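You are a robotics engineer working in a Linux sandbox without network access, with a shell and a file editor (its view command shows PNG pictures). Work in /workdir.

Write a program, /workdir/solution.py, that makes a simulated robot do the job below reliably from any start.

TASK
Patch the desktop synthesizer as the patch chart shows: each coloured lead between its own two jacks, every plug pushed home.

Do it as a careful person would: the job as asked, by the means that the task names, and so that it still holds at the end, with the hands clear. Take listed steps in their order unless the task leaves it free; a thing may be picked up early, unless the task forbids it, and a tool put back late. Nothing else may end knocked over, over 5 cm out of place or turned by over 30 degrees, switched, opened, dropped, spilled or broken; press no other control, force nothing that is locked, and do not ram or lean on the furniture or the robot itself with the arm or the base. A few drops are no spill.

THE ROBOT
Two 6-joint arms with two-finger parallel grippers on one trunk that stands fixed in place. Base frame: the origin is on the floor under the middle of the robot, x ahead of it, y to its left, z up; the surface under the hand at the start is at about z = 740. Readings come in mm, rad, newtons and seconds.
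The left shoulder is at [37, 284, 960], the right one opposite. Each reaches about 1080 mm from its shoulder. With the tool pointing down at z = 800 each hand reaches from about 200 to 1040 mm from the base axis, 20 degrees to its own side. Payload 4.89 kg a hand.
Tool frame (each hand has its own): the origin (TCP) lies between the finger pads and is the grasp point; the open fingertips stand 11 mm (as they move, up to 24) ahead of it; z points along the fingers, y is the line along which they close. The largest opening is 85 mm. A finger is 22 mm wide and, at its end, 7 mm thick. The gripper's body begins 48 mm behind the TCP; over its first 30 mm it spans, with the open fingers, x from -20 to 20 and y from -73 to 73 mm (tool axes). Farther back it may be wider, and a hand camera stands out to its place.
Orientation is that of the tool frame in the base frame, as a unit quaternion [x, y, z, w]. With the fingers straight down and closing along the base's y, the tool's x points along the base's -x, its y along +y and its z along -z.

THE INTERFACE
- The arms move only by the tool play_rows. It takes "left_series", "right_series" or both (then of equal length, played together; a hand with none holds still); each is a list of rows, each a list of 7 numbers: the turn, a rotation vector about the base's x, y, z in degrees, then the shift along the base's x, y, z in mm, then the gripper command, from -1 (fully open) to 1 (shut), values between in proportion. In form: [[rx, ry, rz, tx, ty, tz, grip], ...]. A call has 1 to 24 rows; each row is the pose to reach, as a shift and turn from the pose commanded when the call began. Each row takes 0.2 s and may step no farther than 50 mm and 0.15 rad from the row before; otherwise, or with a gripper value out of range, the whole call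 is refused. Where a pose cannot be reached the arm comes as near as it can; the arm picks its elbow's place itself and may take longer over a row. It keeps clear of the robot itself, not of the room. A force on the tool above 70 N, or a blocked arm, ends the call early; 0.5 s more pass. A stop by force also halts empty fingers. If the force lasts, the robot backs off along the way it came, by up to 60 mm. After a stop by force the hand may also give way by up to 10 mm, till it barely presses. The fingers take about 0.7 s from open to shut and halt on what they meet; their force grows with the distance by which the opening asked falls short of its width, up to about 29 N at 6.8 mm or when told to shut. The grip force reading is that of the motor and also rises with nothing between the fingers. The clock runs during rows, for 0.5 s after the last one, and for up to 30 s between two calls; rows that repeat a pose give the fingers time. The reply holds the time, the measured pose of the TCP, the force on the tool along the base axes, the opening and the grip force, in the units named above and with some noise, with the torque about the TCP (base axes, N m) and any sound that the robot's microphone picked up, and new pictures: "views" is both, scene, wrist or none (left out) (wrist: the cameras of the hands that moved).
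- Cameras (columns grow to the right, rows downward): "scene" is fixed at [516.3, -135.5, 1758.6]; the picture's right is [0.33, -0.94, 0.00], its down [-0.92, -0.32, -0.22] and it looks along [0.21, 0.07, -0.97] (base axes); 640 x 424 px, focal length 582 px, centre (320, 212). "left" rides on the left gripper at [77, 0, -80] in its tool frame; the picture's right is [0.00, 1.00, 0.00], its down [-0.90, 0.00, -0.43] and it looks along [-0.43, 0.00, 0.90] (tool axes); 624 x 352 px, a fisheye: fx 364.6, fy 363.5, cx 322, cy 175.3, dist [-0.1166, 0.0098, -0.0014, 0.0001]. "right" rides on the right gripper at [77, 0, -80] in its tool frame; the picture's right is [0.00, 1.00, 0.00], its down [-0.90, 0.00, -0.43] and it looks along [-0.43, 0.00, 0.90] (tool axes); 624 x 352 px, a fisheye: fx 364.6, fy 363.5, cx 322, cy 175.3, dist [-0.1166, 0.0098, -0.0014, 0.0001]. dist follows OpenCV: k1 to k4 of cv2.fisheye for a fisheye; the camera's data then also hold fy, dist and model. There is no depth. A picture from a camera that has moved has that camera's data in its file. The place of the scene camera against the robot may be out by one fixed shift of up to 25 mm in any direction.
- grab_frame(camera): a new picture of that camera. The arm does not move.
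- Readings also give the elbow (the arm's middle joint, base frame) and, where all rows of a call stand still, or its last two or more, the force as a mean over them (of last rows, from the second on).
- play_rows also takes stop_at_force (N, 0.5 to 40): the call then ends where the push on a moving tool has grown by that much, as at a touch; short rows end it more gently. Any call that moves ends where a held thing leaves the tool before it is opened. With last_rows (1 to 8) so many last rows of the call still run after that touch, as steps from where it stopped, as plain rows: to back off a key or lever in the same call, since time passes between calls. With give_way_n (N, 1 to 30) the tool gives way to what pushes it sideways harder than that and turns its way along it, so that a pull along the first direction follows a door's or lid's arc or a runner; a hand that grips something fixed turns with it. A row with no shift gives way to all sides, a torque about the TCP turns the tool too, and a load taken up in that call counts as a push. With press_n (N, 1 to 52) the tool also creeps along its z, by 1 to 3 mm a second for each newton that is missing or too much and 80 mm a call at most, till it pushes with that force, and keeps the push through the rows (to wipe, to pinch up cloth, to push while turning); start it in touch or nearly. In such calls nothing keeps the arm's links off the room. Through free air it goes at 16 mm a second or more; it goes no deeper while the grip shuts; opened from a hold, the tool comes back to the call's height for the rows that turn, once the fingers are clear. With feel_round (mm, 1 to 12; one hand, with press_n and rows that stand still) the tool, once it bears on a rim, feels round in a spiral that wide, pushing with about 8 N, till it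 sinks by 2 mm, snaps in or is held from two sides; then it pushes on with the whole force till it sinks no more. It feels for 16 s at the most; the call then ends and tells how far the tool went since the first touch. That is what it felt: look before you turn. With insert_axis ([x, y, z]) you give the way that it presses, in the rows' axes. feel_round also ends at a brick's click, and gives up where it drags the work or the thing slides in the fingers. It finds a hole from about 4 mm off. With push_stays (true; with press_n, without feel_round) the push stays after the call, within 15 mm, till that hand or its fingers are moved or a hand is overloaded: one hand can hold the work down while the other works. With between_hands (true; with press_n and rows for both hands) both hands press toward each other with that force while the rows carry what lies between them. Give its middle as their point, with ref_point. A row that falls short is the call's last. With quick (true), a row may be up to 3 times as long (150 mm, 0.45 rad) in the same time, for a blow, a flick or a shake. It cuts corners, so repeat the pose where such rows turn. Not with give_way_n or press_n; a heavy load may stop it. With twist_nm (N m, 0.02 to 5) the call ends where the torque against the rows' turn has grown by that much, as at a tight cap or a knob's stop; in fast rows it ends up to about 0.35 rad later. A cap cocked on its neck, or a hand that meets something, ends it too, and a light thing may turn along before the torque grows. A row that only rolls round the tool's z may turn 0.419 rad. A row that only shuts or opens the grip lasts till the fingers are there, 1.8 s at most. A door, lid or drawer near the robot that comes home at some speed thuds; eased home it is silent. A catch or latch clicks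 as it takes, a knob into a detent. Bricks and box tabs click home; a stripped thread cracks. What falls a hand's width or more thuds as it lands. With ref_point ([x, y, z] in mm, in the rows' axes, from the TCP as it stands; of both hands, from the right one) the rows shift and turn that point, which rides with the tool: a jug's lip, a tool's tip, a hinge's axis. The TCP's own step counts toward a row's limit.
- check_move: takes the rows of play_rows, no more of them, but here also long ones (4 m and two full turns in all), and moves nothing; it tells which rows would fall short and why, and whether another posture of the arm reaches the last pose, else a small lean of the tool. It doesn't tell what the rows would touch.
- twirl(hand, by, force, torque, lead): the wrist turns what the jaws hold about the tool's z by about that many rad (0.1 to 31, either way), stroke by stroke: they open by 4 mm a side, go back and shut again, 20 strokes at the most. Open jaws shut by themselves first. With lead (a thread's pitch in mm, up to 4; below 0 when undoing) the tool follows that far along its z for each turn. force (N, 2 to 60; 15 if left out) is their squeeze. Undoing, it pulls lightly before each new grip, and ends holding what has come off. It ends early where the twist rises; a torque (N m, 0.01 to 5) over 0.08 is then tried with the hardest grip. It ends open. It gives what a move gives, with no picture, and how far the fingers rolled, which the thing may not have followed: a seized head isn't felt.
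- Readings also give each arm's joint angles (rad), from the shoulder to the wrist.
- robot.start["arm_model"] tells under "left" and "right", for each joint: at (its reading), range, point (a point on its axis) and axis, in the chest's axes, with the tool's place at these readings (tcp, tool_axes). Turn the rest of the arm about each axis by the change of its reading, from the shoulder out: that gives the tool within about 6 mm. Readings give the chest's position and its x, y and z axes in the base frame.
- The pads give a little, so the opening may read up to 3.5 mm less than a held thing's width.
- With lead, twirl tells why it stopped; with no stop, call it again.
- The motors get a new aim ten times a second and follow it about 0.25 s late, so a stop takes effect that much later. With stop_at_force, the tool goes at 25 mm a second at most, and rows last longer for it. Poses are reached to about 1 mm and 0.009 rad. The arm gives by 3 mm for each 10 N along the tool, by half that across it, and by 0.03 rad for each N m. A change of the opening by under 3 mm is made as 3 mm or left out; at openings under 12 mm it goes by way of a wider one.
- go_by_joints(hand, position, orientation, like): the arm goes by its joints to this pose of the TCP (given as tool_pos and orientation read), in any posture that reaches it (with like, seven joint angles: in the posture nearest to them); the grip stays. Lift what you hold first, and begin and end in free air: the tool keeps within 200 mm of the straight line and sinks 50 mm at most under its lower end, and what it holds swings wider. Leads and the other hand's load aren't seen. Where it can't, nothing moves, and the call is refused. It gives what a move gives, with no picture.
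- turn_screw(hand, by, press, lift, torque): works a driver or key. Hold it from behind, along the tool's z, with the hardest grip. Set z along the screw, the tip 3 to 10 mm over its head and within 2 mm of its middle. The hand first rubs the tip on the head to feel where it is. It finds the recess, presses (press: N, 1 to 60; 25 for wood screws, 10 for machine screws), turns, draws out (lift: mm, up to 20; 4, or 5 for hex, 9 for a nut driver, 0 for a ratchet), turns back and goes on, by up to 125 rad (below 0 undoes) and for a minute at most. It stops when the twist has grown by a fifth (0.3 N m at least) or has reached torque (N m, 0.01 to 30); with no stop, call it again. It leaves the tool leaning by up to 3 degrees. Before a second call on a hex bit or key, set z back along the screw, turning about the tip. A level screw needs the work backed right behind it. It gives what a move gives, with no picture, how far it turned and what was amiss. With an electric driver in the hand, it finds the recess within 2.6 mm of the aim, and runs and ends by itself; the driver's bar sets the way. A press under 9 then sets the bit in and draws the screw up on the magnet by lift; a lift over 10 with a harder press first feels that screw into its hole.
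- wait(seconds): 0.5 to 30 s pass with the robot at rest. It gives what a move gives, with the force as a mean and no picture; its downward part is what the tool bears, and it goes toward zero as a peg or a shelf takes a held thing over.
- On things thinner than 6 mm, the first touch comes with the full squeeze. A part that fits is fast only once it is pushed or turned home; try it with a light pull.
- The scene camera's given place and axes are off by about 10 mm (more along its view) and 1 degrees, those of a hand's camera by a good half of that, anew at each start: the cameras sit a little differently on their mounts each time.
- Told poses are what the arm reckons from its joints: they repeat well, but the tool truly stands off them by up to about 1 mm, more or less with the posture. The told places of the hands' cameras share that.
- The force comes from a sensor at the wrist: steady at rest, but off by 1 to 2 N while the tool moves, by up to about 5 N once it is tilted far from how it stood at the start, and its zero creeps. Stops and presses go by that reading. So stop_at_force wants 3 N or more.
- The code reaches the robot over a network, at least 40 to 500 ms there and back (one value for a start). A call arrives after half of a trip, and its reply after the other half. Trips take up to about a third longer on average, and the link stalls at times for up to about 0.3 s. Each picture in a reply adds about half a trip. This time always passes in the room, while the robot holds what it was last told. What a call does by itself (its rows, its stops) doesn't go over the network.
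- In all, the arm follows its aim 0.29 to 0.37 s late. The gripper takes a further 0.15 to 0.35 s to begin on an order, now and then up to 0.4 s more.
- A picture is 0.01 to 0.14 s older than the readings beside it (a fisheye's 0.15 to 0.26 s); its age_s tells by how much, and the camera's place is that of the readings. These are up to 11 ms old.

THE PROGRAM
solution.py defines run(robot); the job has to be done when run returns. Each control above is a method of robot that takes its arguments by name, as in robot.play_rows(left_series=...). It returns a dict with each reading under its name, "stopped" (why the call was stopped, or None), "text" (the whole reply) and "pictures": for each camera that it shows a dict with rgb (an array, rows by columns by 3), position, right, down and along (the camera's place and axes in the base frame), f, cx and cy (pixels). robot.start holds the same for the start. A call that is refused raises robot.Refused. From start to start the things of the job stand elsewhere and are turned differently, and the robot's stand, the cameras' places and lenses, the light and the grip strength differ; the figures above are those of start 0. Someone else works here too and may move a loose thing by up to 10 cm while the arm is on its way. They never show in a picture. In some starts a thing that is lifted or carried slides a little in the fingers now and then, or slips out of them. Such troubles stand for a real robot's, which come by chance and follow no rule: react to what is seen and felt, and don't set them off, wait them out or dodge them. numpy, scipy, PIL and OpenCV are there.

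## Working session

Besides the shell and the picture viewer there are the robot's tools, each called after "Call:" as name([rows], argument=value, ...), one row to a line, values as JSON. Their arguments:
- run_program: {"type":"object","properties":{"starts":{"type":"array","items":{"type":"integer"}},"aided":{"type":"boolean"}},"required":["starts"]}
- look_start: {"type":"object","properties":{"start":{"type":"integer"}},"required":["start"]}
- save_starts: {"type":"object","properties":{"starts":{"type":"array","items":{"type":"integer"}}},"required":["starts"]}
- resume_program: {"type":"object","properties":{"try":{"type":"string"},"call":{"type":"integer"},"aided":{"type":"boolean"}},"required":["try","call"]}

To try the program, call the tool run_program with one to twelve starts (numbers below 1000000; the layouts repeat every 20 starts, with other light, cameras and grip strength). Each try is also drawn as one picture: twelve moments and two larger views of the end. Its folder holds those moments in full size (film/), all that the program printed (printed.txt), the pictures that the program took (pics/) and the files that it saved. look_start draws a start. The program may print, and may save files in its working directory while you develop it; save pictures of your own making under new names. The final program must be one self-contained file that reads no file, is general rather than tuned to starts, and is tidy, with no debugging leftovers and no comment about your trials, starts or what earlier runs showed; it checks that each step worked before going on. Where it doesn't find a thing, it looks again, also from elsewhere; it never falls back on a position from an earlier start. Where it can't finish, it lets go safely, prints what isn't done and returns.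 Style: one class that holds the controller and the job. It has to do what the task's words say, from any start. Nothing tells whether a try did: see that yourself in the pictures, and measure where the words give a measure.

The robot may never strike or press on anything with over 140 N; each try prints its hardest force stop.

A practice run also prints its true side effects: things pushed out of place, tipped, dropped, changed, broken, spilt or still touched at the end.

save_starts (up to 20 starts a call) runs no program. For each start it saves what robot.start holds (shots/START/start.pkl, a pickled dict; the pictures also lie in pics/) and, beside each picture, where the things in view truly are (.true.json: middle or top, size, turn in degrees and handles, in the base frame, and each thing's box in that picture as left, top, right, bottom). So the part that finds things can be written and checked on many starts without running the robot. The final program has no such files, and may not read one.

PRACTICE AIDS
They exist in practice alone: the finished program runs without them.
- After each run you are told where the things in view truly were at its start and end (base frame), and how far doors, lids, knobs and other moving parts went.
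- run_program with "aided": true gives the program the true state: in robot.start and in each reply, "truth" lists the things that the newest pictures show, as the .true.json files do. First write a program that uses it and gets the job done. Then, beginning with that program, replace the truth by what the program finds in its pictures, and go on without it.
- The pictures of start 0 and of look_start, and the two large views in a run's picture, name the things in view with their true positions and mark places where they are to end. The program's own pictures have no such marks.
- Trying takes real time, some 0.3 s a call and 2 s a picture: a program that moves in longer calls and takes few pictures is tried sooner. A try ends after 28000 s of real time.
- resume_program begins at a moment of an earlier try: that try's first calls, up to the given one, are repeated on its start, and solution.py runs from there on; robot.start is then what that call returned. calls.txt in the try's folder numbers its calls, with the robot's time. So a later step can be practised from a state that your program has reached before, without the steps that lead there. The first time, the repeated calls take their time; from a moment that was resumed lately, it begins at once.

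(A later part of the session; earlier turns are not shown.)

```bash
cd /workdir && sed -n 1,520p p1_job.py
```

```text
class Patcher:
    """Drives the two arms and does the job. A step that fails raises RuntimeError and is tried afresh."""

    def __init__(self, robot):
        self.robot = robot
        self.readings = dict(robot.start)
        chest, chest_axes = np.array(robot.start["chest position"]), np.array(robot.start["chest axes"]).T
        self.shoulder = {hand: chest + chest_axes @ [60, 420 * SIDE[hand], 0] for hand in HANDS}
        self.aim = {hand: self.pose(hand) for hand in HANDS}
        self.opening = dict.fromkeys(HANDS, WIDE)
        self.hold = dict.fromkeys(HANDS)
        self.mount = dict.fromkeys(HANDS, np.zeros(6))
        self.cast = dict.fromkeys(HANDS, np.ones(3, np.float32))
        self.synth = self.chart = None
        self.patch = {}
        self.plugged = set()
        self.lying = {colour: [] for colour in COLOURS}
        self.mistaken = {colour: [] for colour in COLOURS}
        self.laid = {colour: [] for colour in COLOURS}
        self.desk_views = []
        self.first_place = self.taken_from = self.anchor = None

    def note(self, *words):
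        pass

    # Readings and plain moves

    def pose(self, hand):
        return (np.array(self.readings[hand + "_tool_pos"], float),
                Rotation.from_quat(self.readings[hand + "_orientation"]).as_matrix())

    def force(self, hand):
        return np.array(self.readings.get(hand + "_mean force", self.readings[hand + "_contact_force"]), float)

    def send(self, series, **options):
        """One call of rows, given as a list of poses for each hand that moves; gives the reply's text."""
        for hand, poses in series.items():
            (tcp, axes), grip = self.aim[hand], 1 - 2 * self.opening[hand] / WIDE
            options[hand + "_series"] = [[*np.degrees(rotvec(a @ axes.T)).tolist(), *(p - tcp).tolist(), grip]
                                         for p, a in poses]
        try:
            self.readings = dict(self.robot.play_rows(**options))
        except self.robot.Refused as refusal:
            raise RuntimeError(f"a move was refused ({refusal})") from refusal
        if self.readings["stopped"] or any(length(self.pose(h)[0] - poses[-1][0]) > 20 for h, poses in series.items()):
            self.aim.update({hand: self.pose(hand) for hand in series})
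            raise RuntimeError(f"a move fell short ({self.readings['stopped']})")
        self.aim.update({hand: poses[-1] for hand, poses in series.items()})
        return self.readings["text"]

    def play(self, hand, poses, rest=0, picture=False, rows=24, **options):
        """Run the hand through poses, one a row and so many rows a call, and rest for some rows at the last."""
        poses = list(poses) + list(poses[-1:]) * rest
        heard = ""
        while poses:
            part, poses = poses[:rows], poses[rows:]
            heard += self.send({hand: part}, **options, **({"views": "wrist"} if picture and not poses else {}))
        return heard

    def glide(self, hand, goal, step=20, **options):
        """Move straight to a pose."""
        tcp, axes = self.aim[hand]
        spin = rotvec(goal[1] @ axes.T)
        count = int(max(1, np.ceil(length(goal[0] - tcp) / step), np.ceil(length(spin) / 0.12)))
        shares = np.arange(1, count + 1) / count
        return self.play(hand, [(tcp + (goal[0] - tcp) * k, from_rotvec(spin * k) @ axes) for k in shares], **options)

    def shift(self, hand, by, step=20, **options):
        return self.glide(hand, (self.aim[hand][0] + by, self.aim[hand][1]), step, **options)

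    def set_fingers(self, hand, opening):
        self.opening[hand] = opening
        self.play(hand, [self.aim[hand]], rest=3)

    # What stands in the way

    def room(self):
        """Boxes round everything that the hands must keep off."""
        panel, axes = self.synth[:3], turn("z", self.synth[3])
        chart = np.array([self.synth[0] + 110, self.synth[1], 0]) if self.chart is None else self.chart
        foot, leaning = chart_frame(chart)
        upright, spare = turn("z", chart[2]), 70 * (self.chart is None)
        return [box(TABLE * UP, np.eye(3), [0, -2000, -500], [2000, 2000, 0]),
                box(panel, axes, SYNTH_HALF * [-1, -1, -2], SYNTH_HALF * [1, 1, 0]),
                box(panel, axes, [44, -140, 0], [66, 140, 15]),
                box(foot, upright, [-10, -225 - spare, -54], [200, 225 + spare, 0]),
                box(foot, leaning, [0, -212 - spare, 0], [120, 212 + spare, 303]),
                box(foot, upright, [190, -2000, -54], [400, 2000, 1500]),
                box(foot, upright, [-600, DESK_HALF, -54], [200, 2000, 60]),
                box(foot, upright, [-600, -2000, -54], [200, -DESK_HALF, 60]),
                box(foot, upright, [-70, DESK_HALF + 60, 0], [200, 2000, 300])]

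    def standing_plugs(self, height=BODY + BOOT, jacks=None):
        mouths = jack_points(self.synth)
        return [box(mouths[jack], np.eye(3), [-5, -5, 0], [5, 5, height]) for jack in jacks or self.plugged]

    def arches(self):
        """Boxes round the space in which the cables of the seated plugs arch."""
        mouths, axes = jack_points(self.synth), turn("z", self.synth[3])
        heights = {jack: 80 * len(self.seated(colour)) for colour in self.patch for jack in self.seated(colour)}
        return [box(mouths[jack], axes, [-45, -55, 0], [height * 0.8, 55, height]) for jack, height in heights.items()]

    def margins(self, hand, poses, opening, boxes, hold=None):
        """For each pose: room left to the joints' limits, to the finger pads, and to the rest of hand and wrist."""
        tcp, axes = (np.array(part) for part in zip(*poses))
        angles, stretch, links = arm_posture(self.shoulder[hand], SIDE[hand], tcp, axes)
        joints = np.min([812 - stretch, stretch - 260, 168 - abs(angles[:, 3]), 66 - abs(angles[:, 2]),
                         85 - abs(angles[:, 1])], axis=0)
        pads, rest = hand_shape(opening)
        if hold is not None:
            pads = np.vstack([pads, [[*hold.shoulder + s * hold.pin, r] for s, r in ((PIN, 0), (0, 5), (-BODY, 5))]])
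        pads, rest = ((box_distance(boxes, tcp[:, None] + part[:, :3] @ axes.transpose(0, 2, 1)) - part[:, 3]).min(1)
                      for part in (pads, rest))
        return joints, pads, np.minimum(rest, box_distance(boxes, links).min(1) - 56)

    def route(self, hand, goal, over, back):
        """Closely spaced poses to a goal, by way of a detour over and back toward the shoulder."""
        tcp, axes = (np.array(part) for part in zip(self.aim[hand], goal))
        angles = arm_posture(self.shoulder[hand], SIDE[hand], tcp, axes)[0]
        t = np.linspace(0, 1, 81)
        along = ramp(t, 0.1, 0.9) if over else t
        places = tcp[0] + along[:, None] * (tcp[1] - tcp[0])
        places += (back * np.sin(np.pi * along))[:, None] * unit((self.shoulder[hand] - places) * LEVEL)
        if over:
            top = tcp[:, 2].max() + over
            places[:, 2] = np.interp(t, [0, 0.25, 0.75, 1], [tcp[0, 2], top, top, tcp[1, 2]])
        between = angles[0] + along[:, None] * (angles[1] - angles[0])
        return list(zip(places, turn("z", between[:, 0]) @ turn("YXZ", *between[:, 1:].T) @ TOOL_DOWN))

    def spare(self, hand, poses):
        """For each pose, room left to: the joints' limits, pads, rest of hand, arching cables, a held lead's length."""
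        opening, hold = max(self.opening[hand], self.readings[hand + "_opening"]), self.hold[hand]
        cables = np.minimum(*self.margins(hand, poses, opening, self.arches(), hold)[1:])
        slack = np.full(len(poses), SPAN)
        if hold is not None and self.anchor is not None:
            slack -= [length(tcp + axes @ (hold.shoulder - (BODY + BOOT) * hold.pin) - self.anchor) for tcp, axes in poses]
        return np.minimum([*self.margins(hand, poses, opening, self.room(), hold), cables, slack], 1000)

    def clear_part(self, hand, line):
        """As many of the first poses of a line as keep clear of all but the cables."""
        spare = np.delete(self.spare(hand, line), 3, 0)
        return line[:np.cumprod(np.all(spare >= np.minimum(spare[:, :1], 0) - 1, 0)).sum()]

    def gates(self, hand, pose):
        """For a pose among the cables: poses outside that lie straight back from it, along the fingers first."""
        tcp, axes = pose
        if self.spare(hand, [pose])[3, 0] >= 0:
            return []
        back = -axes[:, 2]
        lines = [self.clear_part(hand, [(tcp + by * unit(way), axes) for by in range(0, 300, 10)])
                 for way in (back, back + UP, back + 0.4 * axes[:, 1], back - 0.4 * axes[:, 1], UP)]
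        outside = [self.spare(hand, line)[3] >= 0 for line in lines]
        return [line[out.argmax()] for line, out in zip(lines, outside) if out.any()] or lines[-1][:11][-1:]

    def rise(self, hand, force):
        """Lift the hand above the cables, as far as it can go."""
        tcp, axes = self.aim[hand]
        heights = np.arange(0, max(self.synth[2] + 250 - tcp[2], 1), 10)
        self.play(hand, self.clear_part(hand, [(tcp + height * UP, axes) for height in heights])[1:], stop_at_force=force)

    def withdraw(self, hand):
        """Draw the hand out from among the cables; where one has caught on it, go back and try another way."""
        start = self.aim[hand]
        gates = self.gates(hand, start)
        for gate in gates:
            try:
                self.glide(hand, gate, 10, stop_at_force=5)
                if self.hold[hand] is None:
                    self.rise(hand, 5)
                return
            except RuntimeError:
                self.note("caught", self.aim[hand][0] - start[0], self.force(hand))
                self.glide(hand, start, 10)
        if gates:
            self.rise(hand, 20)

    def plan_route(self, hand, goal):
        """The path with the smallest detour that keeps clear."""
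        best = (-np.inf, None, None)
        for over, back in sorted(product((0, 1, 50, 110, 190), (0, 70, -70, 150)), key=lambda d: 2 * d[0] + abs(d[1])):
            path = self.route(hand, goal, over, back)
            spare = self.spare(hand, path[::2])
            ends = np.minimum(spare[:, 0], spare[:, -1]) - 1
            lack = np.minimum(spare.min(1) - np.minimum(ends, [0, 25, 25, 0, 0]), 0) @ [1, 1, 1, 0.3, 1]
            passable = np.all((spare.min(1) >= np.minimum(ends, [-4, 0, 0, 0, 0]))[:3])
            if passable and (lack > best[0] + 2 or lack == 0):
                best = (lack, path, (over, back))
            if lack == 0:
                break
        if best[1] is None:
            raise RuntimeError(f"the {hand} hand has no free way")
        if best[0] < -3 or self.hold[hand] is not None: self.note("    route", best[0], best[2])
        return best[1]

    def travel(self, hand, goal, step=45, **options):
        """Go to a pose through free air, among the cables only straight in and out, and with a lead only gently."""
        self.withdraw(hand)
        gate = (self.gates(hand, goal) + [goal])[0]
        tcp, axes = (np.array(part) for part in zip(*self.plan_route(hand, gate)))
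        spins = rotvec(axes[1:] @ axes[:-1].transpose(0, 2, 1))
        cost = np.cumsum(np.maximum(length(np.diff(tcp, axis=0)) / step, length(spins) / 0.135))
        marks = np.interp(np.linspace(0, cost[-1], int(cost[-1]) + 2)[1:], np.append(0, cost), np.arange(len(tcp)))
        index = np.minimum(marks.astype(int), len(spins) - 1)
        rows = [(tcp[i] + share * (tcp[i + 1] - tcp[i]), from_rotvec(share * spins[i]) @ axes[i])
                for i, share in zip(index, marks - index)]
        if self.hold[hand] is not None:
            self.play(hand, rows, rows=6, stop_at_force=8)
        elif gate is goal:
            return self.play(hand, rows, **options)
        else:
            self.play(hand, rows)
        self.glide(hand, goal, 15, **options)

    def park(self, hand):
        place = self.shoulder[hand] * [0, 1, 0] + [450, 50 * SIDE[hand], TABLE + 330]
        if length(self.aim[hand][0] - place) > 5:
            self.travel(hand, (place, TOOL_DOWN))

    def take_over(self, hand):
        """Get the other hand out of this one's way."""
        self.park(OTHER[hand])

    # Looking

    def view(self, hand, distance):
        """The hand camera's newest picture, with the place of its own fingers in it."""
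        told = make_view(self.readings["pictures"][hand])
        view = remounted(told, self.mount[hand])
        view.told, view.cast, view.scale = told, self.cast[hand], view.focal[0] / distance
        tcp, axes = self.pose(hand)
        half = self.readings[hand + "_opening"] / 2
        tip = hand_shape(2 * half)[0][0, 2]
        view.fingers = np.zeros(view.rgb.shape[:2], np.uint8)
        for side in (-1, 1):
            finger = [(x, side * (half + y), tip - z) for x in (-12, 12) for y, z in ((0, -1), (8, -1), (14, 8), (0, 40), (16, 40))]
            link = [(x, side * (half + y), z) for x in (-18, 18) for y, z in ((3, -16), (25, -16), (-half, -45), (45, -55))]
            for part in (finger, link):
                outline = project(view, tcp + np.array(part) @ axes.T).astype(np.int32)
                cv2.fillConvexPoly(view.fingers, cv2.convexHull(outline), 1)
        return view

    def look(self, hand, target, distance, direction, yaw=0):
        """Take a picture of a target from as near to a direction and distance as the arm and the room allow."""
        self.take_over(hand)
        self.withdraw(hand)
        self.opening[hand] = WIDE
        direction = unit(direction)
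        ways = np.vstack([direction, sphere(160)])
        ways = ways[(ways @ direction > 0.7) & (ways[:, 2] > 0.25)]
        choices = list(product(ways, (1, 1.2, 1.5), (0, -35, 35, -70, 70)))
        eyes = np.array([target + way * distance * far for way, far, _ in choices])
        poses = [gaze(eye, target, yaw + swing) for eye, (_, _, swing) in zip(eyes, choices)]
        joints, pads, rest = self.margins(hand, poses, WIDE, self.room() + self.arches())
        lines = target + np.linspace(0.08, 1, 24)[:, None] * (eyes - target)[:, None]
        blocked = box_distance(self.room()[1:], lines).min(1) < 7
        cost = np.array([np.degrees(np.arccos(min(way @ direction, 1))) + 50 * (far - 1) + 0.12 * abs(swing)
                         for way, far, swing in choices]) + 40 * blocked
        cost[(joints < 5) | (np.minimum(pads, rest) < 18)] = np.inf
        if not np.isfinite(cost.min()):
            raise RuntimeError(f"the {hand} hand can't look at {target.round()}")
        self.travel(hand, poses[cost.argmin()], rest=2, picture=True)
        return self.view(hand, length(eyes[cost.argmin()] - target))

    def sight(self, view, colour):
        like = paleness(view) if colour == "white" else likeness(view, colour)
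        like[view.fingers > 0] = np.nan
        if colour == "white":
            edge = np.concatenate([np.linspace(a, b, 9) for a, b in (([-1, -1], [-1, 1]), ([1, -1], [1, 1]))])
            rim = np.array([[*(SYNTH_HALF[:2] * xy), z] for xy in edge for z in (-50, 0)])
            outline = project(view, self.synth[:3] + rim @ turn("z", self.synth[3]).T).astype(np.int32)
            cv2.fillConvexPoly(like, cv2.convexHull(outline), np.nan)
        return view, like

    def jack_field(self):
        return jack_points(self.synth).mean(0)

    def locate_synth(self):
        """Find the synthesizer in the first pictures, or else from other places."""
        around = np.array([720.0, 0.0, TABLE + 2 * SYNTH_HALF[2]])
        pictures = list(self.robot.start["pictures"].values())
        for hand, x in product(HANDS, (520, 640)):
            support, synth = max((find_synth(make_view(p), around, (300, 500)) for p in pictures), key=lambda s: s[0])
            if support >= 8:
                return synth
            self.glide(hand, (np.array([x, 200 * SIDE[hand], TABLE + 380]), TOOL_DOWN), 45, rest=2, picture=True)
            pictures = [self.readings["pictures"][hand]]
        raise RuntimeError("the synthesizer wasn't found")

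    def look_at_synth(self, hand):
        """Look down on the jacks, and follow the synthesizer if it isn't where it was thought to be."""
        free = [jack for jack in range(len(JACKS)) if jack not in self.plugged]
        for distance, direction in ((260, [-0.25, 0, 1]), (300, [-0.8, 0, 0.8]), (420, [-0.25, 0, 1])):
            view = self.look(hand, self.jack_field(), distance, direction, self.synth[3])
            found = find_synth(view, self.synth[:3], (200, 300))[1]
            options = [(pose, *jack_sightings(view, pose, 12)) for pose in (self.synth, found) if pose is not None]
            pose, index, pixels = max(options, key=lambda o: np.isin(o[1], free).sum() + 1.5 * (o[0] is self.synth))
            if np.isin(index, free).sum() >= 0.7 * len(free) - 1:
                self.note("relocated", self.synth, follow_synth(view, pose, index, pixels), len(index))
                self.synth = follow_synth(view, pose, index, pixels)
                return view
        raise RuntimeError("the jacks aren't to be seen")

    def calibrate_camera(self, hand):
        for distance in (200, 230, 260):
            views = [self.look_at_synth(hand)]
            side, axes = SIDE[hand], turn("z", self.synth[3])
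            for direction, yaw in (([-0.4, 0.5 * side, 0.8], -55 * side), ([-0.85, -0.1 * side, 0.5], 0),
                                   ([-0.3, -0.5 * side, 0.8], 10 * side)):
                views.append(self.look(hand, self.jack_field(), distance, axes @ direction, self.synth[3] + yaw))
            mount, synth, good = calibrate([view.told for view in views], self.synth)
            self.note("calibrated", hand, mount, synth, good)
            if good:
                self.mount[hand], self.synth = mount, synth
                self.cast[hand] = colour_cast([remounted(view.told, mount) for view in views], synth)
                return
        raise RuntimeError(f"the {hand} camera couldn't be calibrated")

    def study_chart(self, hand):
        for height, sideways in ((150, 0), (190, 0.25), (110, -0.25)):
            target = self.synth[:3] + [230, 0, height]
            found = read_chart(self.look(hand, target, 340, [-0.95, sideways, 0.3]), self.synth)
            if found:
                self.chart, self.patch = found
                self.note("chart", *found)
                return

    # Finding plugs

    def floor_under(self, point):
        return self.synth[2] if wall_distance(self.synth, point) < 0 else TABLE

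    def seated(self, colour):
        return [jack for jack in self.patch[colour] if jack in self.plugged]

    def is_loose_plug(self, plug):
        """Whether a fit is borne out by two views at least, and is neither a seated plug nor inside something."""
        boxes = self.room() + self.standing_plugs(60)
        return plug.score > 0.6 and np.sum(plug.scores > 0.5) >= 2 and box_distance(boxes, plug.middle) > 2

    def loose_plugs(self, views, colour, around, reach):
        """The plugs of a colour that the views show outside the jacks, the plainest first."""
        sights = [self.sight(view, colour) for view in views]
        boxes = self.room() + self.standing_plugs(60)
        spots = thick_spots(sights, around, reach, lambda points: box_distance(boxes, points) > 3.5)
        fits = [orient_plug(sights, spot, self.floor_under(spot)) for spot in spots[:6]]
        for fit in fits:
            doubted = any(length(fit.middle - spot) < 25 for spot in self.mistaken[colour])
            fit.credit = (fit.score + fit.scores.mean()) / 2 - 0.15 * doubted
        plugs = []
        for plug in sorted(fits, key=lambda fit: -fit.credit):
            self.note("  candidate", colour, plug)
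            plain = plug.credit > min(0.7, credit(plugs) - 0.12)
            if plain and self.is_loose_plug(plug) and all(length(plug.middle - other.middle) > 11 for other in plugs):
                plugs.append(plug)
        return plugs[:2 - len(self.seated(colour))]

    def nearer_hand(self, point):
        return "left" if point[1] > self.synth[1] else "right"

    def beside_synth(self, hand):
        return np.array([self.synth[0] - 50, self.synth[1] + 280 * SIDE[hand], TABLE])

    def overview(self, target):
        hand = self.nearer_hand(target)
        side = SIDE[hand]
        views = [self.look(hand, target, 330, direction) for direction in
                 ([-0.55, -0.1 * side, 0.8], [-0.1, -0.3 * side, 1], [-0.3, 0.45 * side, 0.85])]
        self.desk_views += views
        return views

    def search(self, colour):
        """Look for a lead's loose plugs: where they are expected, then all over the desk."""
        places = [self.beside_synth(hand) for hand in HANDS] + [self.jack_field() - [60, 0, 0]]
        if self.lying[colour]:
            expected = np.mean([plug.middle for plug in self.lying[colour]], axis=0)
            places = [expected] + sorted(places, key=lambda place: length(place - expected))
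        plugs = []
        for place in places:
            plugs = max(plugs, self.loose_plugs(self.overview(place), colour, place, (230, 260)), key=credit)
            if credit(plugs) > 0.66:
                break
        self.lying[colour] = plugs
        return plugs

    def examine(self, hand, colour, plug):
        """Look closely at a plug from two sides, and from others while one of the views is poor."""
        above = unit(UP - 0.99 * plug.pin * plug.pin[2] + [-0.3, 0, 0])
        across = unit(np.cross(plug.pin, above))

        def look_from(side, along=0.0):
            return self.look(hand, plug.middle, 190, above + 0.8 * side * across + 0.3 * UP + along * plug.pin)

        def fitted(views):
            sights = [self.sight(view, colour) for view in views]
            fits = [fit_plug(sights, plug.middle + BODY / 2 * pin, pin, self.floor_under(plug.middle))
                    for pin in (plug.pin, -plug.pin)]
            self.note("  both ways", *fits)
            return max(fits, key=lambda fit: fit.score)

        views = [look_from(-1), look_from(1)]
        closer = fitted(views)
        if closer.score < 0.7:
            near = self.loose_plugs(views, colour, plug.middle, (130, 130))
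            plug = closer = min(near, key=lambda other: length(other.middle - plug.middle), default=closer)
        for along in (0.7, -0.7):
            if closer.scores.min() < 0.76:
                poor = closer.scores.argmin()
                others = [look_from(2 * poor - 1, along) if i == poor else view for i, view in enumerate(views)]
                closer, views = max((closer, views), (fitted(others), others), key=lambda fit: fit[0].scores.min())
        self.note("examined", colour, closer)
        if not self.is_loose_plug(closer):
            self.mistaken[colour].append(plug.middle)
            raise RuntimeError(f"the {colour} plug isn't where it was seen")
        return closer, views

    # Taking a plug

    def grasp_pose(self, grasp, plug):
        side = unit(grasp.side - plug.pin * (grasp.side @ plug.pin))
        return tool_pose(grasp.hold, plug.shoulder, plug.pin, side)

    def plan_grasp(self, hand, plug, slants, liked, opening=NARROW):
        """The best grasp with one of these slants that the arm and the room allow, or None.

        With a tight opening the hand may lean away from a wall, one finger brushing the floor.
        """
        tight = opening == TIGHT
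        level = unit(np.cross(UP, -plug.pin) + [0, 1e-6, 0])
        rolls = np.arange(-180, 180, 7.5 if tight else 12) if tight or abs(plug.pin[2]) > 0.05 else (0,)
        grasps = [SimpleNamespace(hand=hand, slant=slant, depth=depth, hold=hold_on_plug(slant, depth), opening=opening,
                                  side=from_rotvec(np.radians(roll) * plug.pin) @ level)
                  for slant, depth, roll in product(slants, (5, 3.5, 2.5) if tight else (8, 6.5, 5, 4), rolls)]
        poses = [self.grasp_pose(grasp, plug) for grasp in grasps]
        boxes = self.room() + self.standing_plugs()
        joints, pads, rest = self.margins(hand, poses, opening, boxes)
        ways = [unit(UP - axes[:, 2]) for _, axes in poses]
        before = self.margins(hand, [(tcp + 40 * way, axes) for (tcp, axes), way in zip(poses, ways)], opening, boxes)
        joints, rest = np.minimum(joints, before[0]), np.minimum(rest, before[2])
        cost = np.array([0.03 * abs(grasp.slant - liked) ** 1.6 + 3 * max(5 - grasp.depth, 0) - 0.3 * grasp.depth
                         + 6 * abs(grasp.side[2]) + 2 * axes[2, 2] for grasp, (_, axes) in zip(grasps, poses)])
        cost -= 0.3 * np.minimum(rest, 12) + 0.05 * np.minimum(joints, 30)
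        cost[(joints < 0) | (pads < (-1 if tight else 0.4)) | (rest < -2 * tight) | (before[1] < 5)] = np.inf
        best = cost.argmin()
        grasps[best].cost, grasps[best].way = cost[best], ways[best]
        return grasps[best] if np.isfinite(cost[best]) else None

    def slants_for(self, hand, jack, slants=SLANTS_TO_PLUG):
        """The slants with which a hand can push a plug into a jack."""
        return [slant for slant in slants if self.plan_insertion(hand, jack, hold_on_plug(slant, 5)) is not None]

    def choose_grasp(self, hands, plug, jack):
        """A grasp that serves to push the plug into the jack, else one that can at least move it, else None."""
        grasps = []
        for hand in hands:
            slants = self.slants_for(hand, jack)
            direct = self.plan_grasp(hand, plug, slants, 50) if slants else None
            grasp = (direct or self.plan_grasp(hand, plug, SLANTS_TO_MOVE, 10)
                     or self.plan_grasp(hand, plug, SLANTS_TO_MOVE, 10, TIGHT))
            if grasp:
                grasp.direct = direct is not None
                grasp.cost += 25 * (not grasp.direct) + 2 * (hand != self.nearer_hand(plug.middle))
                grasps.append(grasp)
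        return min(grasps, key=lambda grasp: grasp.cost, default=None)

    def take(self, grasp, colour, plug, views):
        """Grasp a plug after a last look from right above it, and lift it a little."""
        hand = grasp.hand
        self.note("grasp", grasp)
        self.take_over(hand)
        self.withdraw(hand)
        self.opening[hand] = grasp.opening
        tcp, axes = self.grasp_pose(grasp, plug)
        self.travel(hand, (tcp + 40 * grasp.way, axes), rest=2, picture=True)
        if views:
            sights = [self.sight(view, colour) for view in views + [self.view(hand, 170)]]
            final = fit_plug(sights, plug.shoulder, plug.pin, self.floor_under(plug.middle))
            self.note("last look", colour, final)
            telling = np.isfinite(sample(sights[-1][1], project(sights[-1][0], plug.middle), np.nan))
            if (telling and final.scores[-1] < 0.22) or length(final.middle - plug.middle) > 6:
                raise RuntimeError(f"the {colour} plug has moved")
            plug = final if final.score > plug.score - 0.05 else plug
        tcp, axes = self.grasp_pose(grasp, plug)
        tcp = tcp + max(0.9 - self.margins(hand, [(tcp, axes)], SHUT, self.room())[1][0], 0) * UP
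        self.glide(hand, (tcp + 12 * grasp.way, axes), 15, rest=1)
        unloaded = self.force(hand)
        self.glide(hand, (tcp, axes), 6, rest=2)
        self.note("down", self.pose(hand)[0] - tcp, self.force(hand) - unloaded)
        if length(self.force(hand) - unloaded) > 10:
            self.set_fingers(hand, 55)  # rolls aside what a finger has come down on
            raise RuntimeError(f"the fingers met something beside the {colour} plug")
        self.set_fingers(hand, SHUT)
        tcp, axes = self.pose(hand)
        pin = unit(plug.pin @ axes * [1, 0, 1])
        self.hold[hand] = SimpleNamespace(shoulder=(plug.middle - tcp) @ axes * [1, 0, 1] + BODY / 2 * pin, pin=pin,
                                          taken_at=self.aim[hand])
        self.note("closed", self.readings[hand + "_opening"], self.hold[hand], grasp.hold)
        if not self.grips_plug(hand):
            self.let_go(hand)
            raise RuntimeError(f"the fingers didn't close on the {colour} plug alone")
        self.shift(hand, 30 * UP, 10, stop_at_force=20)

    def grips_plug(self, hand):
        return abs(self.readings[hand + "_opening"] - 2 * PLUG_RADIUS) < 1.8

    def let_go(self, hand):
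        """Open the fingers a little and draw the hand back."""
        self.set_fingers(hand, NARROW)
        self.hold[hand] = None
        self.shift(hand, 25 * unit(0.2 * UP - self.aim[hand][1][:, 2]), 10)
        self.withdraw(hand)

    # Laying a plug down

    def takeable(self, middles, jack, boxes):
        """For plugs that lie at these points, in each of twelve headings: how well they could be taken to the jack."""
        ratings = [np.zeros((len(middles), 12))]
        for hand in HANDS:
            slants = self.slants_for(hand, jack)
```

```bash
cd /workdir && sed -n 520,1100p p1_job.py
```

```text
            slants = self.slants_for(hand, jack)
            fits = []
            for slant in (slants[0], min(slants)) if slants else ():
                poses = [tool_pose(hold_on_plug(slant, 5), BODY / 2 * pin, pin, np.cross(UP, -pin)) for pin in circle(12)]
                joints, _, rest = self.margins(hand, [(at + tcp, axes) for at in middles for tcp, axes in poses], NARROW, boxes)
                fits.append(((joints > 5) & (rest > 3)).reshape(-1, 12))
            ratings += [np.maximum(fits[0], 0.7 * fits[1])] if fits else []
        # A plug that is let go is turned by its cable, so the neighbouring headings count, too.
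        rating = np.max(ratings, axis=0)
        return sum(share * np.roll(rating, k - 2, 1) for k, share in enumerate((0.12, 0.24, 0.28, 0.24, 0.12)))

    def free_place(self, hand, colour, near, jack, half, carry):
        """An open place near a plug's pose, within the lead's reach of a jack, where a plug can be taken well.

        half is the half width of the patch wanted; carry(place) gives the poses by which the hand gets it there.
        """
        axes, mouths = turn("z", self.synth[3]), jack_points(self.synth)
        middles = plane_points(self.synth[:3], axes, 300, 420, 15).reshape(-1, 3)
        wall = wall_distance(self.synth, middles)
        middles[:, 2] = np.where(wall < 0, self.synth[2], TABLE)
        taken = self.plugged | ({jack} - {None})

        def bare(half):
            patches = middles[:, None] + plane_points(np.zeros(3), axes, half, half, half / 5).reshape(-1, 3)
            desk = np.max([sample(open_desk(view, colour), project(view, patches)) for view in self.desk_views], axis=0)
            desk *= wall_distance(self.synth, patches) > 5
            desk *= (patches - chart_frame(self.chart)[0]) @ turn("z", self.chart[2])[:, 0] > 15 - DESK_DEPTH
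            panel = (wall_distance(self.synth, patches) < -5) & ((patches - self.synth[:3]) @ axes[:, 0] < 35)
            for other in taken:
                panel &= length(patches - mouths[other]) > 30
            return np.where(wall < 0, panel.mean(1) * (colour != "white"), desk.mean(1))

        def nearness(points, within):
            return ramp(length(middles[:, None] - np.reshape(points, (-1, 3))), within, 0).sum(1)

        patch = bare(half)
        beyond = np.zeros(len(middles)) if jack is None else length((middles - mouths[jack]) * LEVEL) - TETHER
        cost = 300 * (1 - patch) + 0.1 * length(middles - near.middle) + 0.7 * np.maximum(beyond, 0)
        cost += (wall > 0) * (100 * (1 - bare(2 * half)) + 0.5 * np.maximum(30 + 2 * half - wall, 0))
        cost += 0.3 * np.maximum(30 - box_distance(self.arches(), middles + 60 * UP), 0)
        cost += 40 * nearness(self.laid[colour], 60) + 100 * nearness(
            [plug.middle for plug in sum(self.lying.values(), []) if length(plug.middle - near.middle) > 15], 50)
        best = np.argsort(np.where(patch > 0.6, cost, np.inf))[:min(250, np.sum(patch > 0.6))]
        target = self.next_jack(colour, near, jack)
        rating = self.takeable(middles[best] + PLUG_RADIUS * UP, target, self.room() + self.standing_plugs(50, taken))
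        cost = cost[best, None] + 80 * (1 - rating) + circle(12) @ ([5, 0, 0] - 10 * near.pin)
        boxes = self.room() + self.standing_plugs(70, taken)
        for i, k in zip(*np.unravel_index(np.argsort(cost, axis=None), cost.shape)):
            pin = circle(12)[k]
            place = plug_at(middles[best[i]] + PLUG_RADIUS * UP + BODY / 2 * pin, pin)
            joints, _, rest = self.margins(hand, carry(place), NARROW, boxes)
            if joints.min() > 8 and rest.min() > 2:
                self.note("place", place.middle, k * 30, "bare", patch[best[i]], "rating", rating[i, k], "beyond", beyond[best[i]])
                self.laid[colour].append(place.middle)
                return place
        raise RuntimeError(f"there is no free place for the {colour} plug")

    def lay_down(self, hand, colour, near):
        """Put the held plug down where it can be taken afresh."""
        def carry(place):
            return [tool_pose(self.hold[hand], place.shoulder, place.pin, np.cross(UP, -place.pin))]

        place = self.free_place(hand, colour, near, next(iter(self.seated(colour)), None), 25, carry)
        tcp, axes = carry(place)[0]
        tcp = tcp + max(2 - self.margins(hand, [(tcp, axes)], SHUT, self.room())[1][0], 1) * UP
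        self.travel(hand, (tcp + 30 * UP, axes), 25)
        self.glide(hand, (tcp, axes), 8)
        self.lying[colour] = [place]
        self.let_go(hand)

    def put_back(self, hand):
        """Put the held plug down where it was taken."""
        tcp, axes = self.hold[hand].taken_at
        self.travel(hand, (tcp + 30 * UP, axes), 25)
        self.glide(hand, (tcp + UP, axes), 8)
        self.let_go(hand)

    def hanging_pose(self, hand, point, facing):
        """The pose that lets the far end of the held lead hang down to a point."""
        ahead = unit((facing - self.shoulder[hand]) * LEVEL)
        return tool_pose(self.hold[hand], point + HANG * UP - 25 * ahead, -UP, np.cross(UP, ahead))

    def lay_out(self, hand, colour, far_end, jack):
        """Lift the whole lead, and lay its far plug where it will stay while the held one goes to the jack."""
        clear = self.synth[2] + (140 if self.plugged else 80)

        def carry(place):
            foot = place.middle - PLUG_RADIUS * UP
            steps = ((15, clear - foot[2]), (15, -12), (-45, -50), (-135, -140))
            return [self.hanging_pose(hand, foot + along * place.pin + height * UP, foot) for along, height in steps]

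        place = self.free_place(hand, colour, far_end, jack, 40, carry)
        above, *laying = carry(place)
        self.travel(hand, self.hanging_pose(hand, far_end.middle * LEVEL + clear * UP, place.middle), 30)
        self.glide(hand, above, 25, rest=6)
        for pose in laying:
            self.glide(hand, pose, 12)
        self.lying[colour] = [place]

    # Leads that lie under the synthesizer

    def draw_out(self, hand, plug, plugs):
        """Pull the held plug along its own line till no part of the lead can be under the synthesizer."""
        behind = np.arange(BODY, LOOP, 5)
        under = [behind[(wall_distance(self.synth, end.middle - behind[:, None] * end.pin) < 5) & (end.middle[2] < TABLE + 9)]
                 for end in plugs]
        far = min(1.4 * (LOOP - np.concatenate(under).min(initial=LOOP)), 220)
        tcp, axes = self.aim[hand]
        path = [(tcp - 15 * UP + by * unit(plug.pin * LEVEL), axes) for by in np.arange(0, far, 5)]
        if len(path) < 2:
            return False
        clear = np.min(self.margins(hand, path, SHUT, self.room(), self.hold[hand]), axis=0) > 0
        self.note("draw", far, clear.sum())
        self.play(hand, path[:max(np.cumprod(clear).sum(), 1)], stop_at_force=6)
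        return True

    def free_from_foot(self, colour, plugs):
        """Where a lead lies looped round a foot, tip the synthesizer with both hands and set it down beside it."""
        axes = turn("z", self.synth[3])
        feet = self.synth[:3] + FEET @ axes.T
        folded = len(plugs) == 2 and plugs[0].pin @ plugs[1].pin > 0.9 and length(plugs[0].middle - plugs[1].middle) < 60
        if not folded or loop_distance(plugs, feet).min() > 20:
            return False
        ends = np.array([plug.middle + s * plug.pin for plug in sum(self.lying.values(), []) for s in (-BODY, BODY)])
        back = self.synth[:3] + SYNTH_HALF * [[1, -1, -1], [1, 1, -1]] @ axes.T
        shifts = [by for by in (circle(24) * np.arange(20, 46, 5)[:, None, None]).reshape(-1, 3)
                  if wall_distance(self.synth, ends - by).min() > 6 and box_distance(self.room()[3:], back + by).min() > 12
                  and length((self.synth[:3] + by - self.first_place) * LEVEL) < 47]
        if not shifts:
            raise RuntimeError(f"there is no room to free the {colour} lead")
        by = max(shifts, key=lambda by: min(loop_distance(plugs, feet + by).min(), 42) - 0.05 * length(by)
                 + 0.1 * min(wall_distance(self.synth, ends - by).min(), 60))
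        self.note("free from foot", loop_distance(plugs, feet), by, loop_distance(plugs, feet + by))
        self.move_synth(by, np.sign(FEET[loop_distance(plugs, feet).argmin(), 0]))
        return True

    def move_synth(self, by, end):
        """Squeeze the synthesizer's cheeks toward its front (end -1) or back (1), lift that end and slide it."""
        axes = turn("z", self.synth[3])
        inward = {hand: -SIDE[hand] * axes[:, 1] for hand in HANDS}
        for hand in HANDS:
            self.park(hand)
        for hand in HANDS:
            self.opening[hand] = SHUT
            z, y = unit(inward[hand] - UP), SIDE[hand] * axes[:, 0]
            tool = np.array([np.cross(y, z), y, z]).T
            touch = self.synth[:3] + axes @ [30 * end, 0, -15] - (SYNTH_HALF[1] + 6) * inward[hand]
            tcp = touch - tool @ [-FINGER_HALF, 0, FINGER_TIP]
            self.travel(hand, (tcp + 60 * UP - 20 * inward[hand], tool))
            self.glide(hand, (tcp, tool), 15, rest=2)
        unloaded = {hand: self.force(hand) for hand in HANDS}

        def move(together=0.0, squeeze=0.0, rows=2):
            self.send({hand: [(tcp + min(k / rows, 1) * (together + squeeze * inward[hand]), tool) for k in range(1, rows + 3)]
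                       for hand, (tcp, tool) in self.aim.items()})
            return min((unloaded[hand] - self.force(hand)) @ inward[hand] for hand in HANDS)

        if not any(move(squeeze=step) > 22 for step in [6] + [2] * 8):
            raise RuntimeError("the hands got no hold on the synthesizer")
        move(16 * UP, rows=4)
        move(by, rows=8)
        move(-15 * UP, rows=8)
        move(squeeze=-20, rows=4)
        move(80 * UP, rows=4)
        self.synth = self.synth + [*by, 0]
        self.look_at_synth("right")

    # Plugging in

    def plan_insertion(self, hand, jack, hold):
        """The best yaw of the hand for pushing a held plug into a jack, or None."""
        yaws = self.synth[3] + np.arange(-100, 101, 10)
        mouth = jack_points(self.synth)[jack]
        home, above = ([tool_pose(hold, mouth + height * UP, -UP, turn("z", yaw)[:, 1]) for yaw in yaws] for height in (0, 45))
        joints, _, rest = self.margins(hand, home, NARROW, self.room() + self.standing_plugs())
        joints = np.minimum(joints, self.margins(hand, above, NARROW, self.room())[0])
        cables = self.margins(hand, home, NARROW, self.standing_plugs(80))[2]
        cost = 0.1 * abs(yaws - self.synth[3]) - 0.4 * np.minimum(cables, 10) - 0.1 * np.minimum(joints, 25)
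        cost[(joints < 0) | (rest < -1)] = np.inf
        return yaws[cost.argmin()] if np.isfinite(cost.min()) else None

    def register(self, view, jack):
        """Where a jack is, by the rings that a close view shows."""
        index, pixels = jack_sightings(view, self.synth, 10, 0.75)
        mouths = jack_points(self.synth)
        near = length(mouths[index] - mouths[jack]) < 100
        index, pixels = index[near], pixels[near]
        if len(index) == 0:
            raise RuntimeError("the jacks aren't where they were")

        def misfit(x):
            return np.concatenate([(project(view, mouths[index] + x) - pixels).ravel(), x * [0.2, 0.2, 0.5]])

        fit = least_squares(misfit, np.zeros(3), loss="soft_l1", f_scale=0.5)
        self.note("registered", index, fit.x, fit.fun)
        return mouths[jack] + fit.x

    def insert(self, hand, colour, jack):
        """Feel for the jack's hole with the held plug's pin, and push till the plug snaps home."""
        hold = self.hold[hand]
        yaw = self.plan_insertion(hand, jack, hold)
        if yaw is None:
            raise RuntimeError(f"the {hand} hand can't bring the {colour} plug to its jack")
        ahead, side = turn("z", yaw).T[:2]
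        mouth = jack_points(self.synth)[jack]

        def pose(offset, depth):
            return tool_pose(hold, mouth + offset + (PIN - depth) * UP, -UP, side)

        def press(offset, goal):
            """Aim the pin's tip at a depth; tells the depth reached, the force, and whether the plug snapped in."""
            heard = self.glide(hand, pose(offset, goal), 4, rest=2)
            tcp, axes = self.pose(hand)
            depth, force = (mouth - tcp - axes @ (hold.shoulder + PIN * hold.pin))[2], self.force(hand) - unloaded
            self.note("  press", offset @ turn("z", yaw), goal, "tip", [0, 0, -depth], "force", force @ turn("z", yaw), "snap" in heard)
            return depth, force, "snap" in heard

        def push(offset, goal):
            """Press on by stages, giving way to the side, till the plug is home or stuck; then ease off."""
            snapped, asides = False, 0
            for _ in range(20):
                depth, force, snap = press(offset, goal)
                snapped, entered = snapped or snap, depth > rim + 5.5
                if snap: self.note("seat")
                if force[2] > (25 if snapped else 32 if entered else 18):
                    break
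                if length(force[:2]) > 1.2 and asides < 2 and not snapped:
                    offset, asides = offset + np.clip(force * LEVEL / 2.5, -1.5, 1.5), asides + 1
                else:
                    goal, asides = goal + max(3.5, (27 - force[2]) / 1.8 * (entered and goal > rim + 9)), 0
            self.note("seat")
            self.glide(hand, pose(offset, depth + 1), 6, rest=1)
            return offset, entered, snapped

        self.note("insert", colour, JACKS[jack], "yaw", yaw)
        steep = hold_on_plug(max(np.degrees(np.arcsin(hold.pin[2])), 39), 5)
        self.travel(hand, tool_pose(steep, mouth + (PIN + 32) * UP, -UP, side), 30, rest=2, picture=True)
        view = self.view(hand, 150)
        hold.shoulder[1] = finger_offset(view, *self.pose(hand))
        mouth = self.register(view, jack)
        self.glide(hand, pose(0, -14), 10, rest=2)
        unloaded = self.force(hand)
        lag = (pose(0, -14)[0] - self.pose(hand)[0]) * LEVEL
        rim, snapped = 0, False
        for x, y in PECKS if self.grips_plug(hand) and press(lag, -4)[1][2] < 3 else ():
            offset = lag + x * ahead + y * side
            if x or y:
                self.glide(hand, pose(offset, rim - 3), 4)
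            depth = press(offset, rim + 7)[0]
            if depth > rim + 3:
                offset, entered, snapped = push(offset, rim + 7.5)
                if entered and not snapped:  # a fresh grip lets the plug straighten in its hole
                    self.set_fingers(hand, TIGHT)
                    self.glide(hand, pose(offset, rim + 6), 4)
                    self.set_fingers(hand, SHUT)
                    snapped = self.grips_plug(hand) and push(offset, rim + 10)[2]
                break
            rim = depth
            if rim > 3.5:
                break
            self.glide(hand, pose(offset, rim - 3), 6)
        if not snapped:
            self.shift(hand, 40 * UP, 8)
            raise RuntimeError(f"the {colour} plug didn't go into its jack")
        self.plugged.add(jack)
        self.let_go(hand)

    # The job

    def next_jack(self, colour, plug, besides=None):
        """Of a lead's free jacks, the one in the far row, else the nearer one."""
        free = [jack for jack in self.patch[colour] if jack not in self.plugged and jack != besides]
        return min(free, key=lambda jack: (JACKS[jack][1], length(jack_points(self.synth)[jack] - plug.middle)))

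    def dragged(self, plug, jack):
        """Where a plug will lie once the lead's other end has been taken to the jack."""
        mouth = jack_points(self.synth)[jack]
        away = (plug.middle - mouth) * LEVEL
        return plug_at(plug.shoulder - max(length(away) - TETHER, 0) * unit(away), plug.pin)

    def pick(self, colour, plugs):
        """The loose plug that is best to take, as seen closely, with its grasp and the views; None if none can be."""
        jack = self.next_jack(colour, plugs[0])
        options = [(plug, self.choose_grasp(HANDS, plug, jack)) for plug in plugs]
        for plug, grasp in sorted(options, key=lambda o: o[1].cost - 30 * o[0].score if o[1] else np.inf):
            hand = grasp.hand if grasp else self.nearer_hand(plug.middle)
            plug, views = self.examine(hand, colour, plug)
            grasp, other = (self.choose_grasp([which], plug, jack) for which in (hand, OTHER[hand]))
            if other and (not grasp or other.direct > grasp.direct):
                plug, views = self.examine(other.hand, colour, plug)
                grasp = self.choose_grasp([other.hand], plug, jack)
            if grasp:
                return plug, grasp, views
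        return None

    def unplug(self, colour):
        """Pull a lead's seated plug out again, from above, to get at its other end; gives the hand and the jack."""
        jack = self.seated(colour)[0]
        plug = plug_at(jack_points(self.synth)[jack], -UP)
        self.plugged.remove(jack)
        try:
            slants = {hand: self.slants_for(hand, jack, range(40, 91, 10)) for hand in HANDS}
            grasps = [self.plan_grasp(hand, plug, slants[hand], 80) for hand in HANDS if slants[hand]]
            grasp = min(filter(None, grasps), key=lambda grasp: grasp.cost, default=None)
            if not grasp:
                raise RuntimeError(f"neither {colour} plug can be grasped")
            self.take(grasp, colour, plug, [])
        finally:
            if not any(self.hold.values()):
                self.plugged.add(jack)
        return grasp.hand, jack

    def advance(self, colour):
        """Take the next step with a lead: free it, move one of its plugs to a better place, or seat one."""
        self.desk_views = []
        self.anchor = next((jack_points(self.synth)[jack] + (BODY + BOOT) * UP for jack in self.seated(colour)), None)
        plugs = self.search(colour)
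        if self.free_from_foot(colour, plugs):
            return
        picked = self.pick(colour, plugs) if plugs else None
        if picked:
            plug, grasp, views = picked
            hand, jack = grasp.hand, self.next_jack(colour, plug)
            others = [other for other in plugs if length(other.middle - plug.middle) > 11][-1:]
            self.taken_from = plug
            self.take(grasp, colour, plug, views)
            if not grasp.direct:
                self.lay_down(hand, colour, plug)
                self.lying[colour] += others
                return
            self.lying[colour] = [self.dragged(other, jack) for other in others]
            if not self.seated(colour):
                drawn = self.draw_out(hand, plug, [plug] + others)
                if drawn or not others or wall_distance(self.synth, self.lying[colour][0].middle) < 60:
                    self.lay_out(hand, colour, (others + [plug])[0], jack)
        elif self.seated(colour):
            self.taken_from = plug_at(self.beside_synth(self.nearer_hand(jack_points(self.synth)[self.seated(colour)[0]])), -UP)
            hand, jack = self.unplug(colour)
            self.anchor = None
            self.lay_out(hand, colour, (plugs + [self.taken_from])[0], jack)
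        else:
            raise RuntimeError(f"no {colour} plug can be {'grasped' if plugs else 'found'}")
        self.insert(hand, colour, jack)

    def recover(self, colour):
        """After a failed step: lay down what a hand still holds, get clear, and make sure of the synthesizer."""
        for hand in HANDS:
            if self.hold[hand] is not None and self.readings[hand + "_opening"] > 2:
                if not self.attempt(self.lay_down, hand, colour, self.taken_from) and self.hold[hand] is not None:
                    self.attempt(self.put_back, hand)
            self.hold[hand] = None
            if self.opening[hand] == SHUT:
                self.set_fingers(hand, NARROW)
            self.withdraw(hand)
            if self.pose(hand)[0][2] < self.synth[2] + 60:
                self.shift(hand, 50 * UP, 15)
        self.look_at_synth(self.nearer_hand(self.synth[:3] * [1, -1, 1]))

    def inspect(self):
        """Look into the jacks from three sides, and forget every plug whose jack is seen bare."""
        hand = "left" if self.synth[1] > 0 else "right"
        self.attempt(self.look_at_synth, hand)
        axes = turn("z", self.synth[3])
        views = [self.look(hand, self.jack_field(), 260, axes @ [-0.7, y, 0.65], self.synth[3]) for y in (-0.5, 0, 0.5)]
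        bare = np.concatenate([jack_sightings(view, self.synth, 4, 0.78)[0] for view in views])
        self.note("inspected", sorted(self.plugged), np.bincount(bare, minlength=14))
        self.plugged -= {jack for jack in self.plugged if np.sum(bare == jack) >= 2}

    def survey(self):
        self.synth = self.locate_synth()
        for hand in HANDS:
            self.calibrate_camera(hand)
            if self.chart is None:
                self.study_chart(hand)
        if self.chart is None:
            raise RuntimeError("the chart couldn't be read")
        self.first_place = self.synth[:3]
        for place in map(self.beside_synth, HANDS[::-1]):
            views = self.overview(place)
            for colour in COLOURS:
                self.lying[colour] = max(self.lying[colour], self.loose_plugs(views, colour, place, (230, 260)), key=credit)
        self.note("surveyed", {colour: [plug.middle.round() for plug in plugs] for colour, plugs in self.lying.items()})

    def order(self):
        """Leads whose jacks lie far from their own side go first: they need the bare panel to lay a plug on."""
        def far_across(colour):
            side = SIDE[self.nearer_hand(self.lying[colour][0].middle)] if self.lying[colour] else 0
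            return SYNTH_HALF[1] - max(side * JACK_AT[self.patch[colour], 1]) > TETHER - 80

        return sorted(COLOURS, key=lambda colour: not far_across(colour))

    def attempt(self, step, *arguments):
        try:
            step(*arguments)
        except Exception as trouble:
            print(f"Trouble: {trouble}.")
            return False
        return True

    def unfinished(self):
        return [colour for colour in COLOURS if not self.patch or len(self.seated(colour)) < 2]

    def work(self):
        if self.attempt(self.survey) or self.attempt(self.survey):
            order = self.order()
            for _ in range(3):
                for colour, _ in product(order, range(8)):
                    if colour in self.unfinished() and not self.attempt(self.advance, colour):
                        self.attempt(self.recover, colour)
                self.attempt(self.inspect)
                if not self.unfinished():
                    break
            for hand in HANDS:
                self.attempt(self.park, hand)
        left = self.unfinished()
        print(f"Not done: the lead in {', '.join(left)} isn't patched." if left else "All leads are patched.")


def run(robot):
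    Patcher(robot).work()
```

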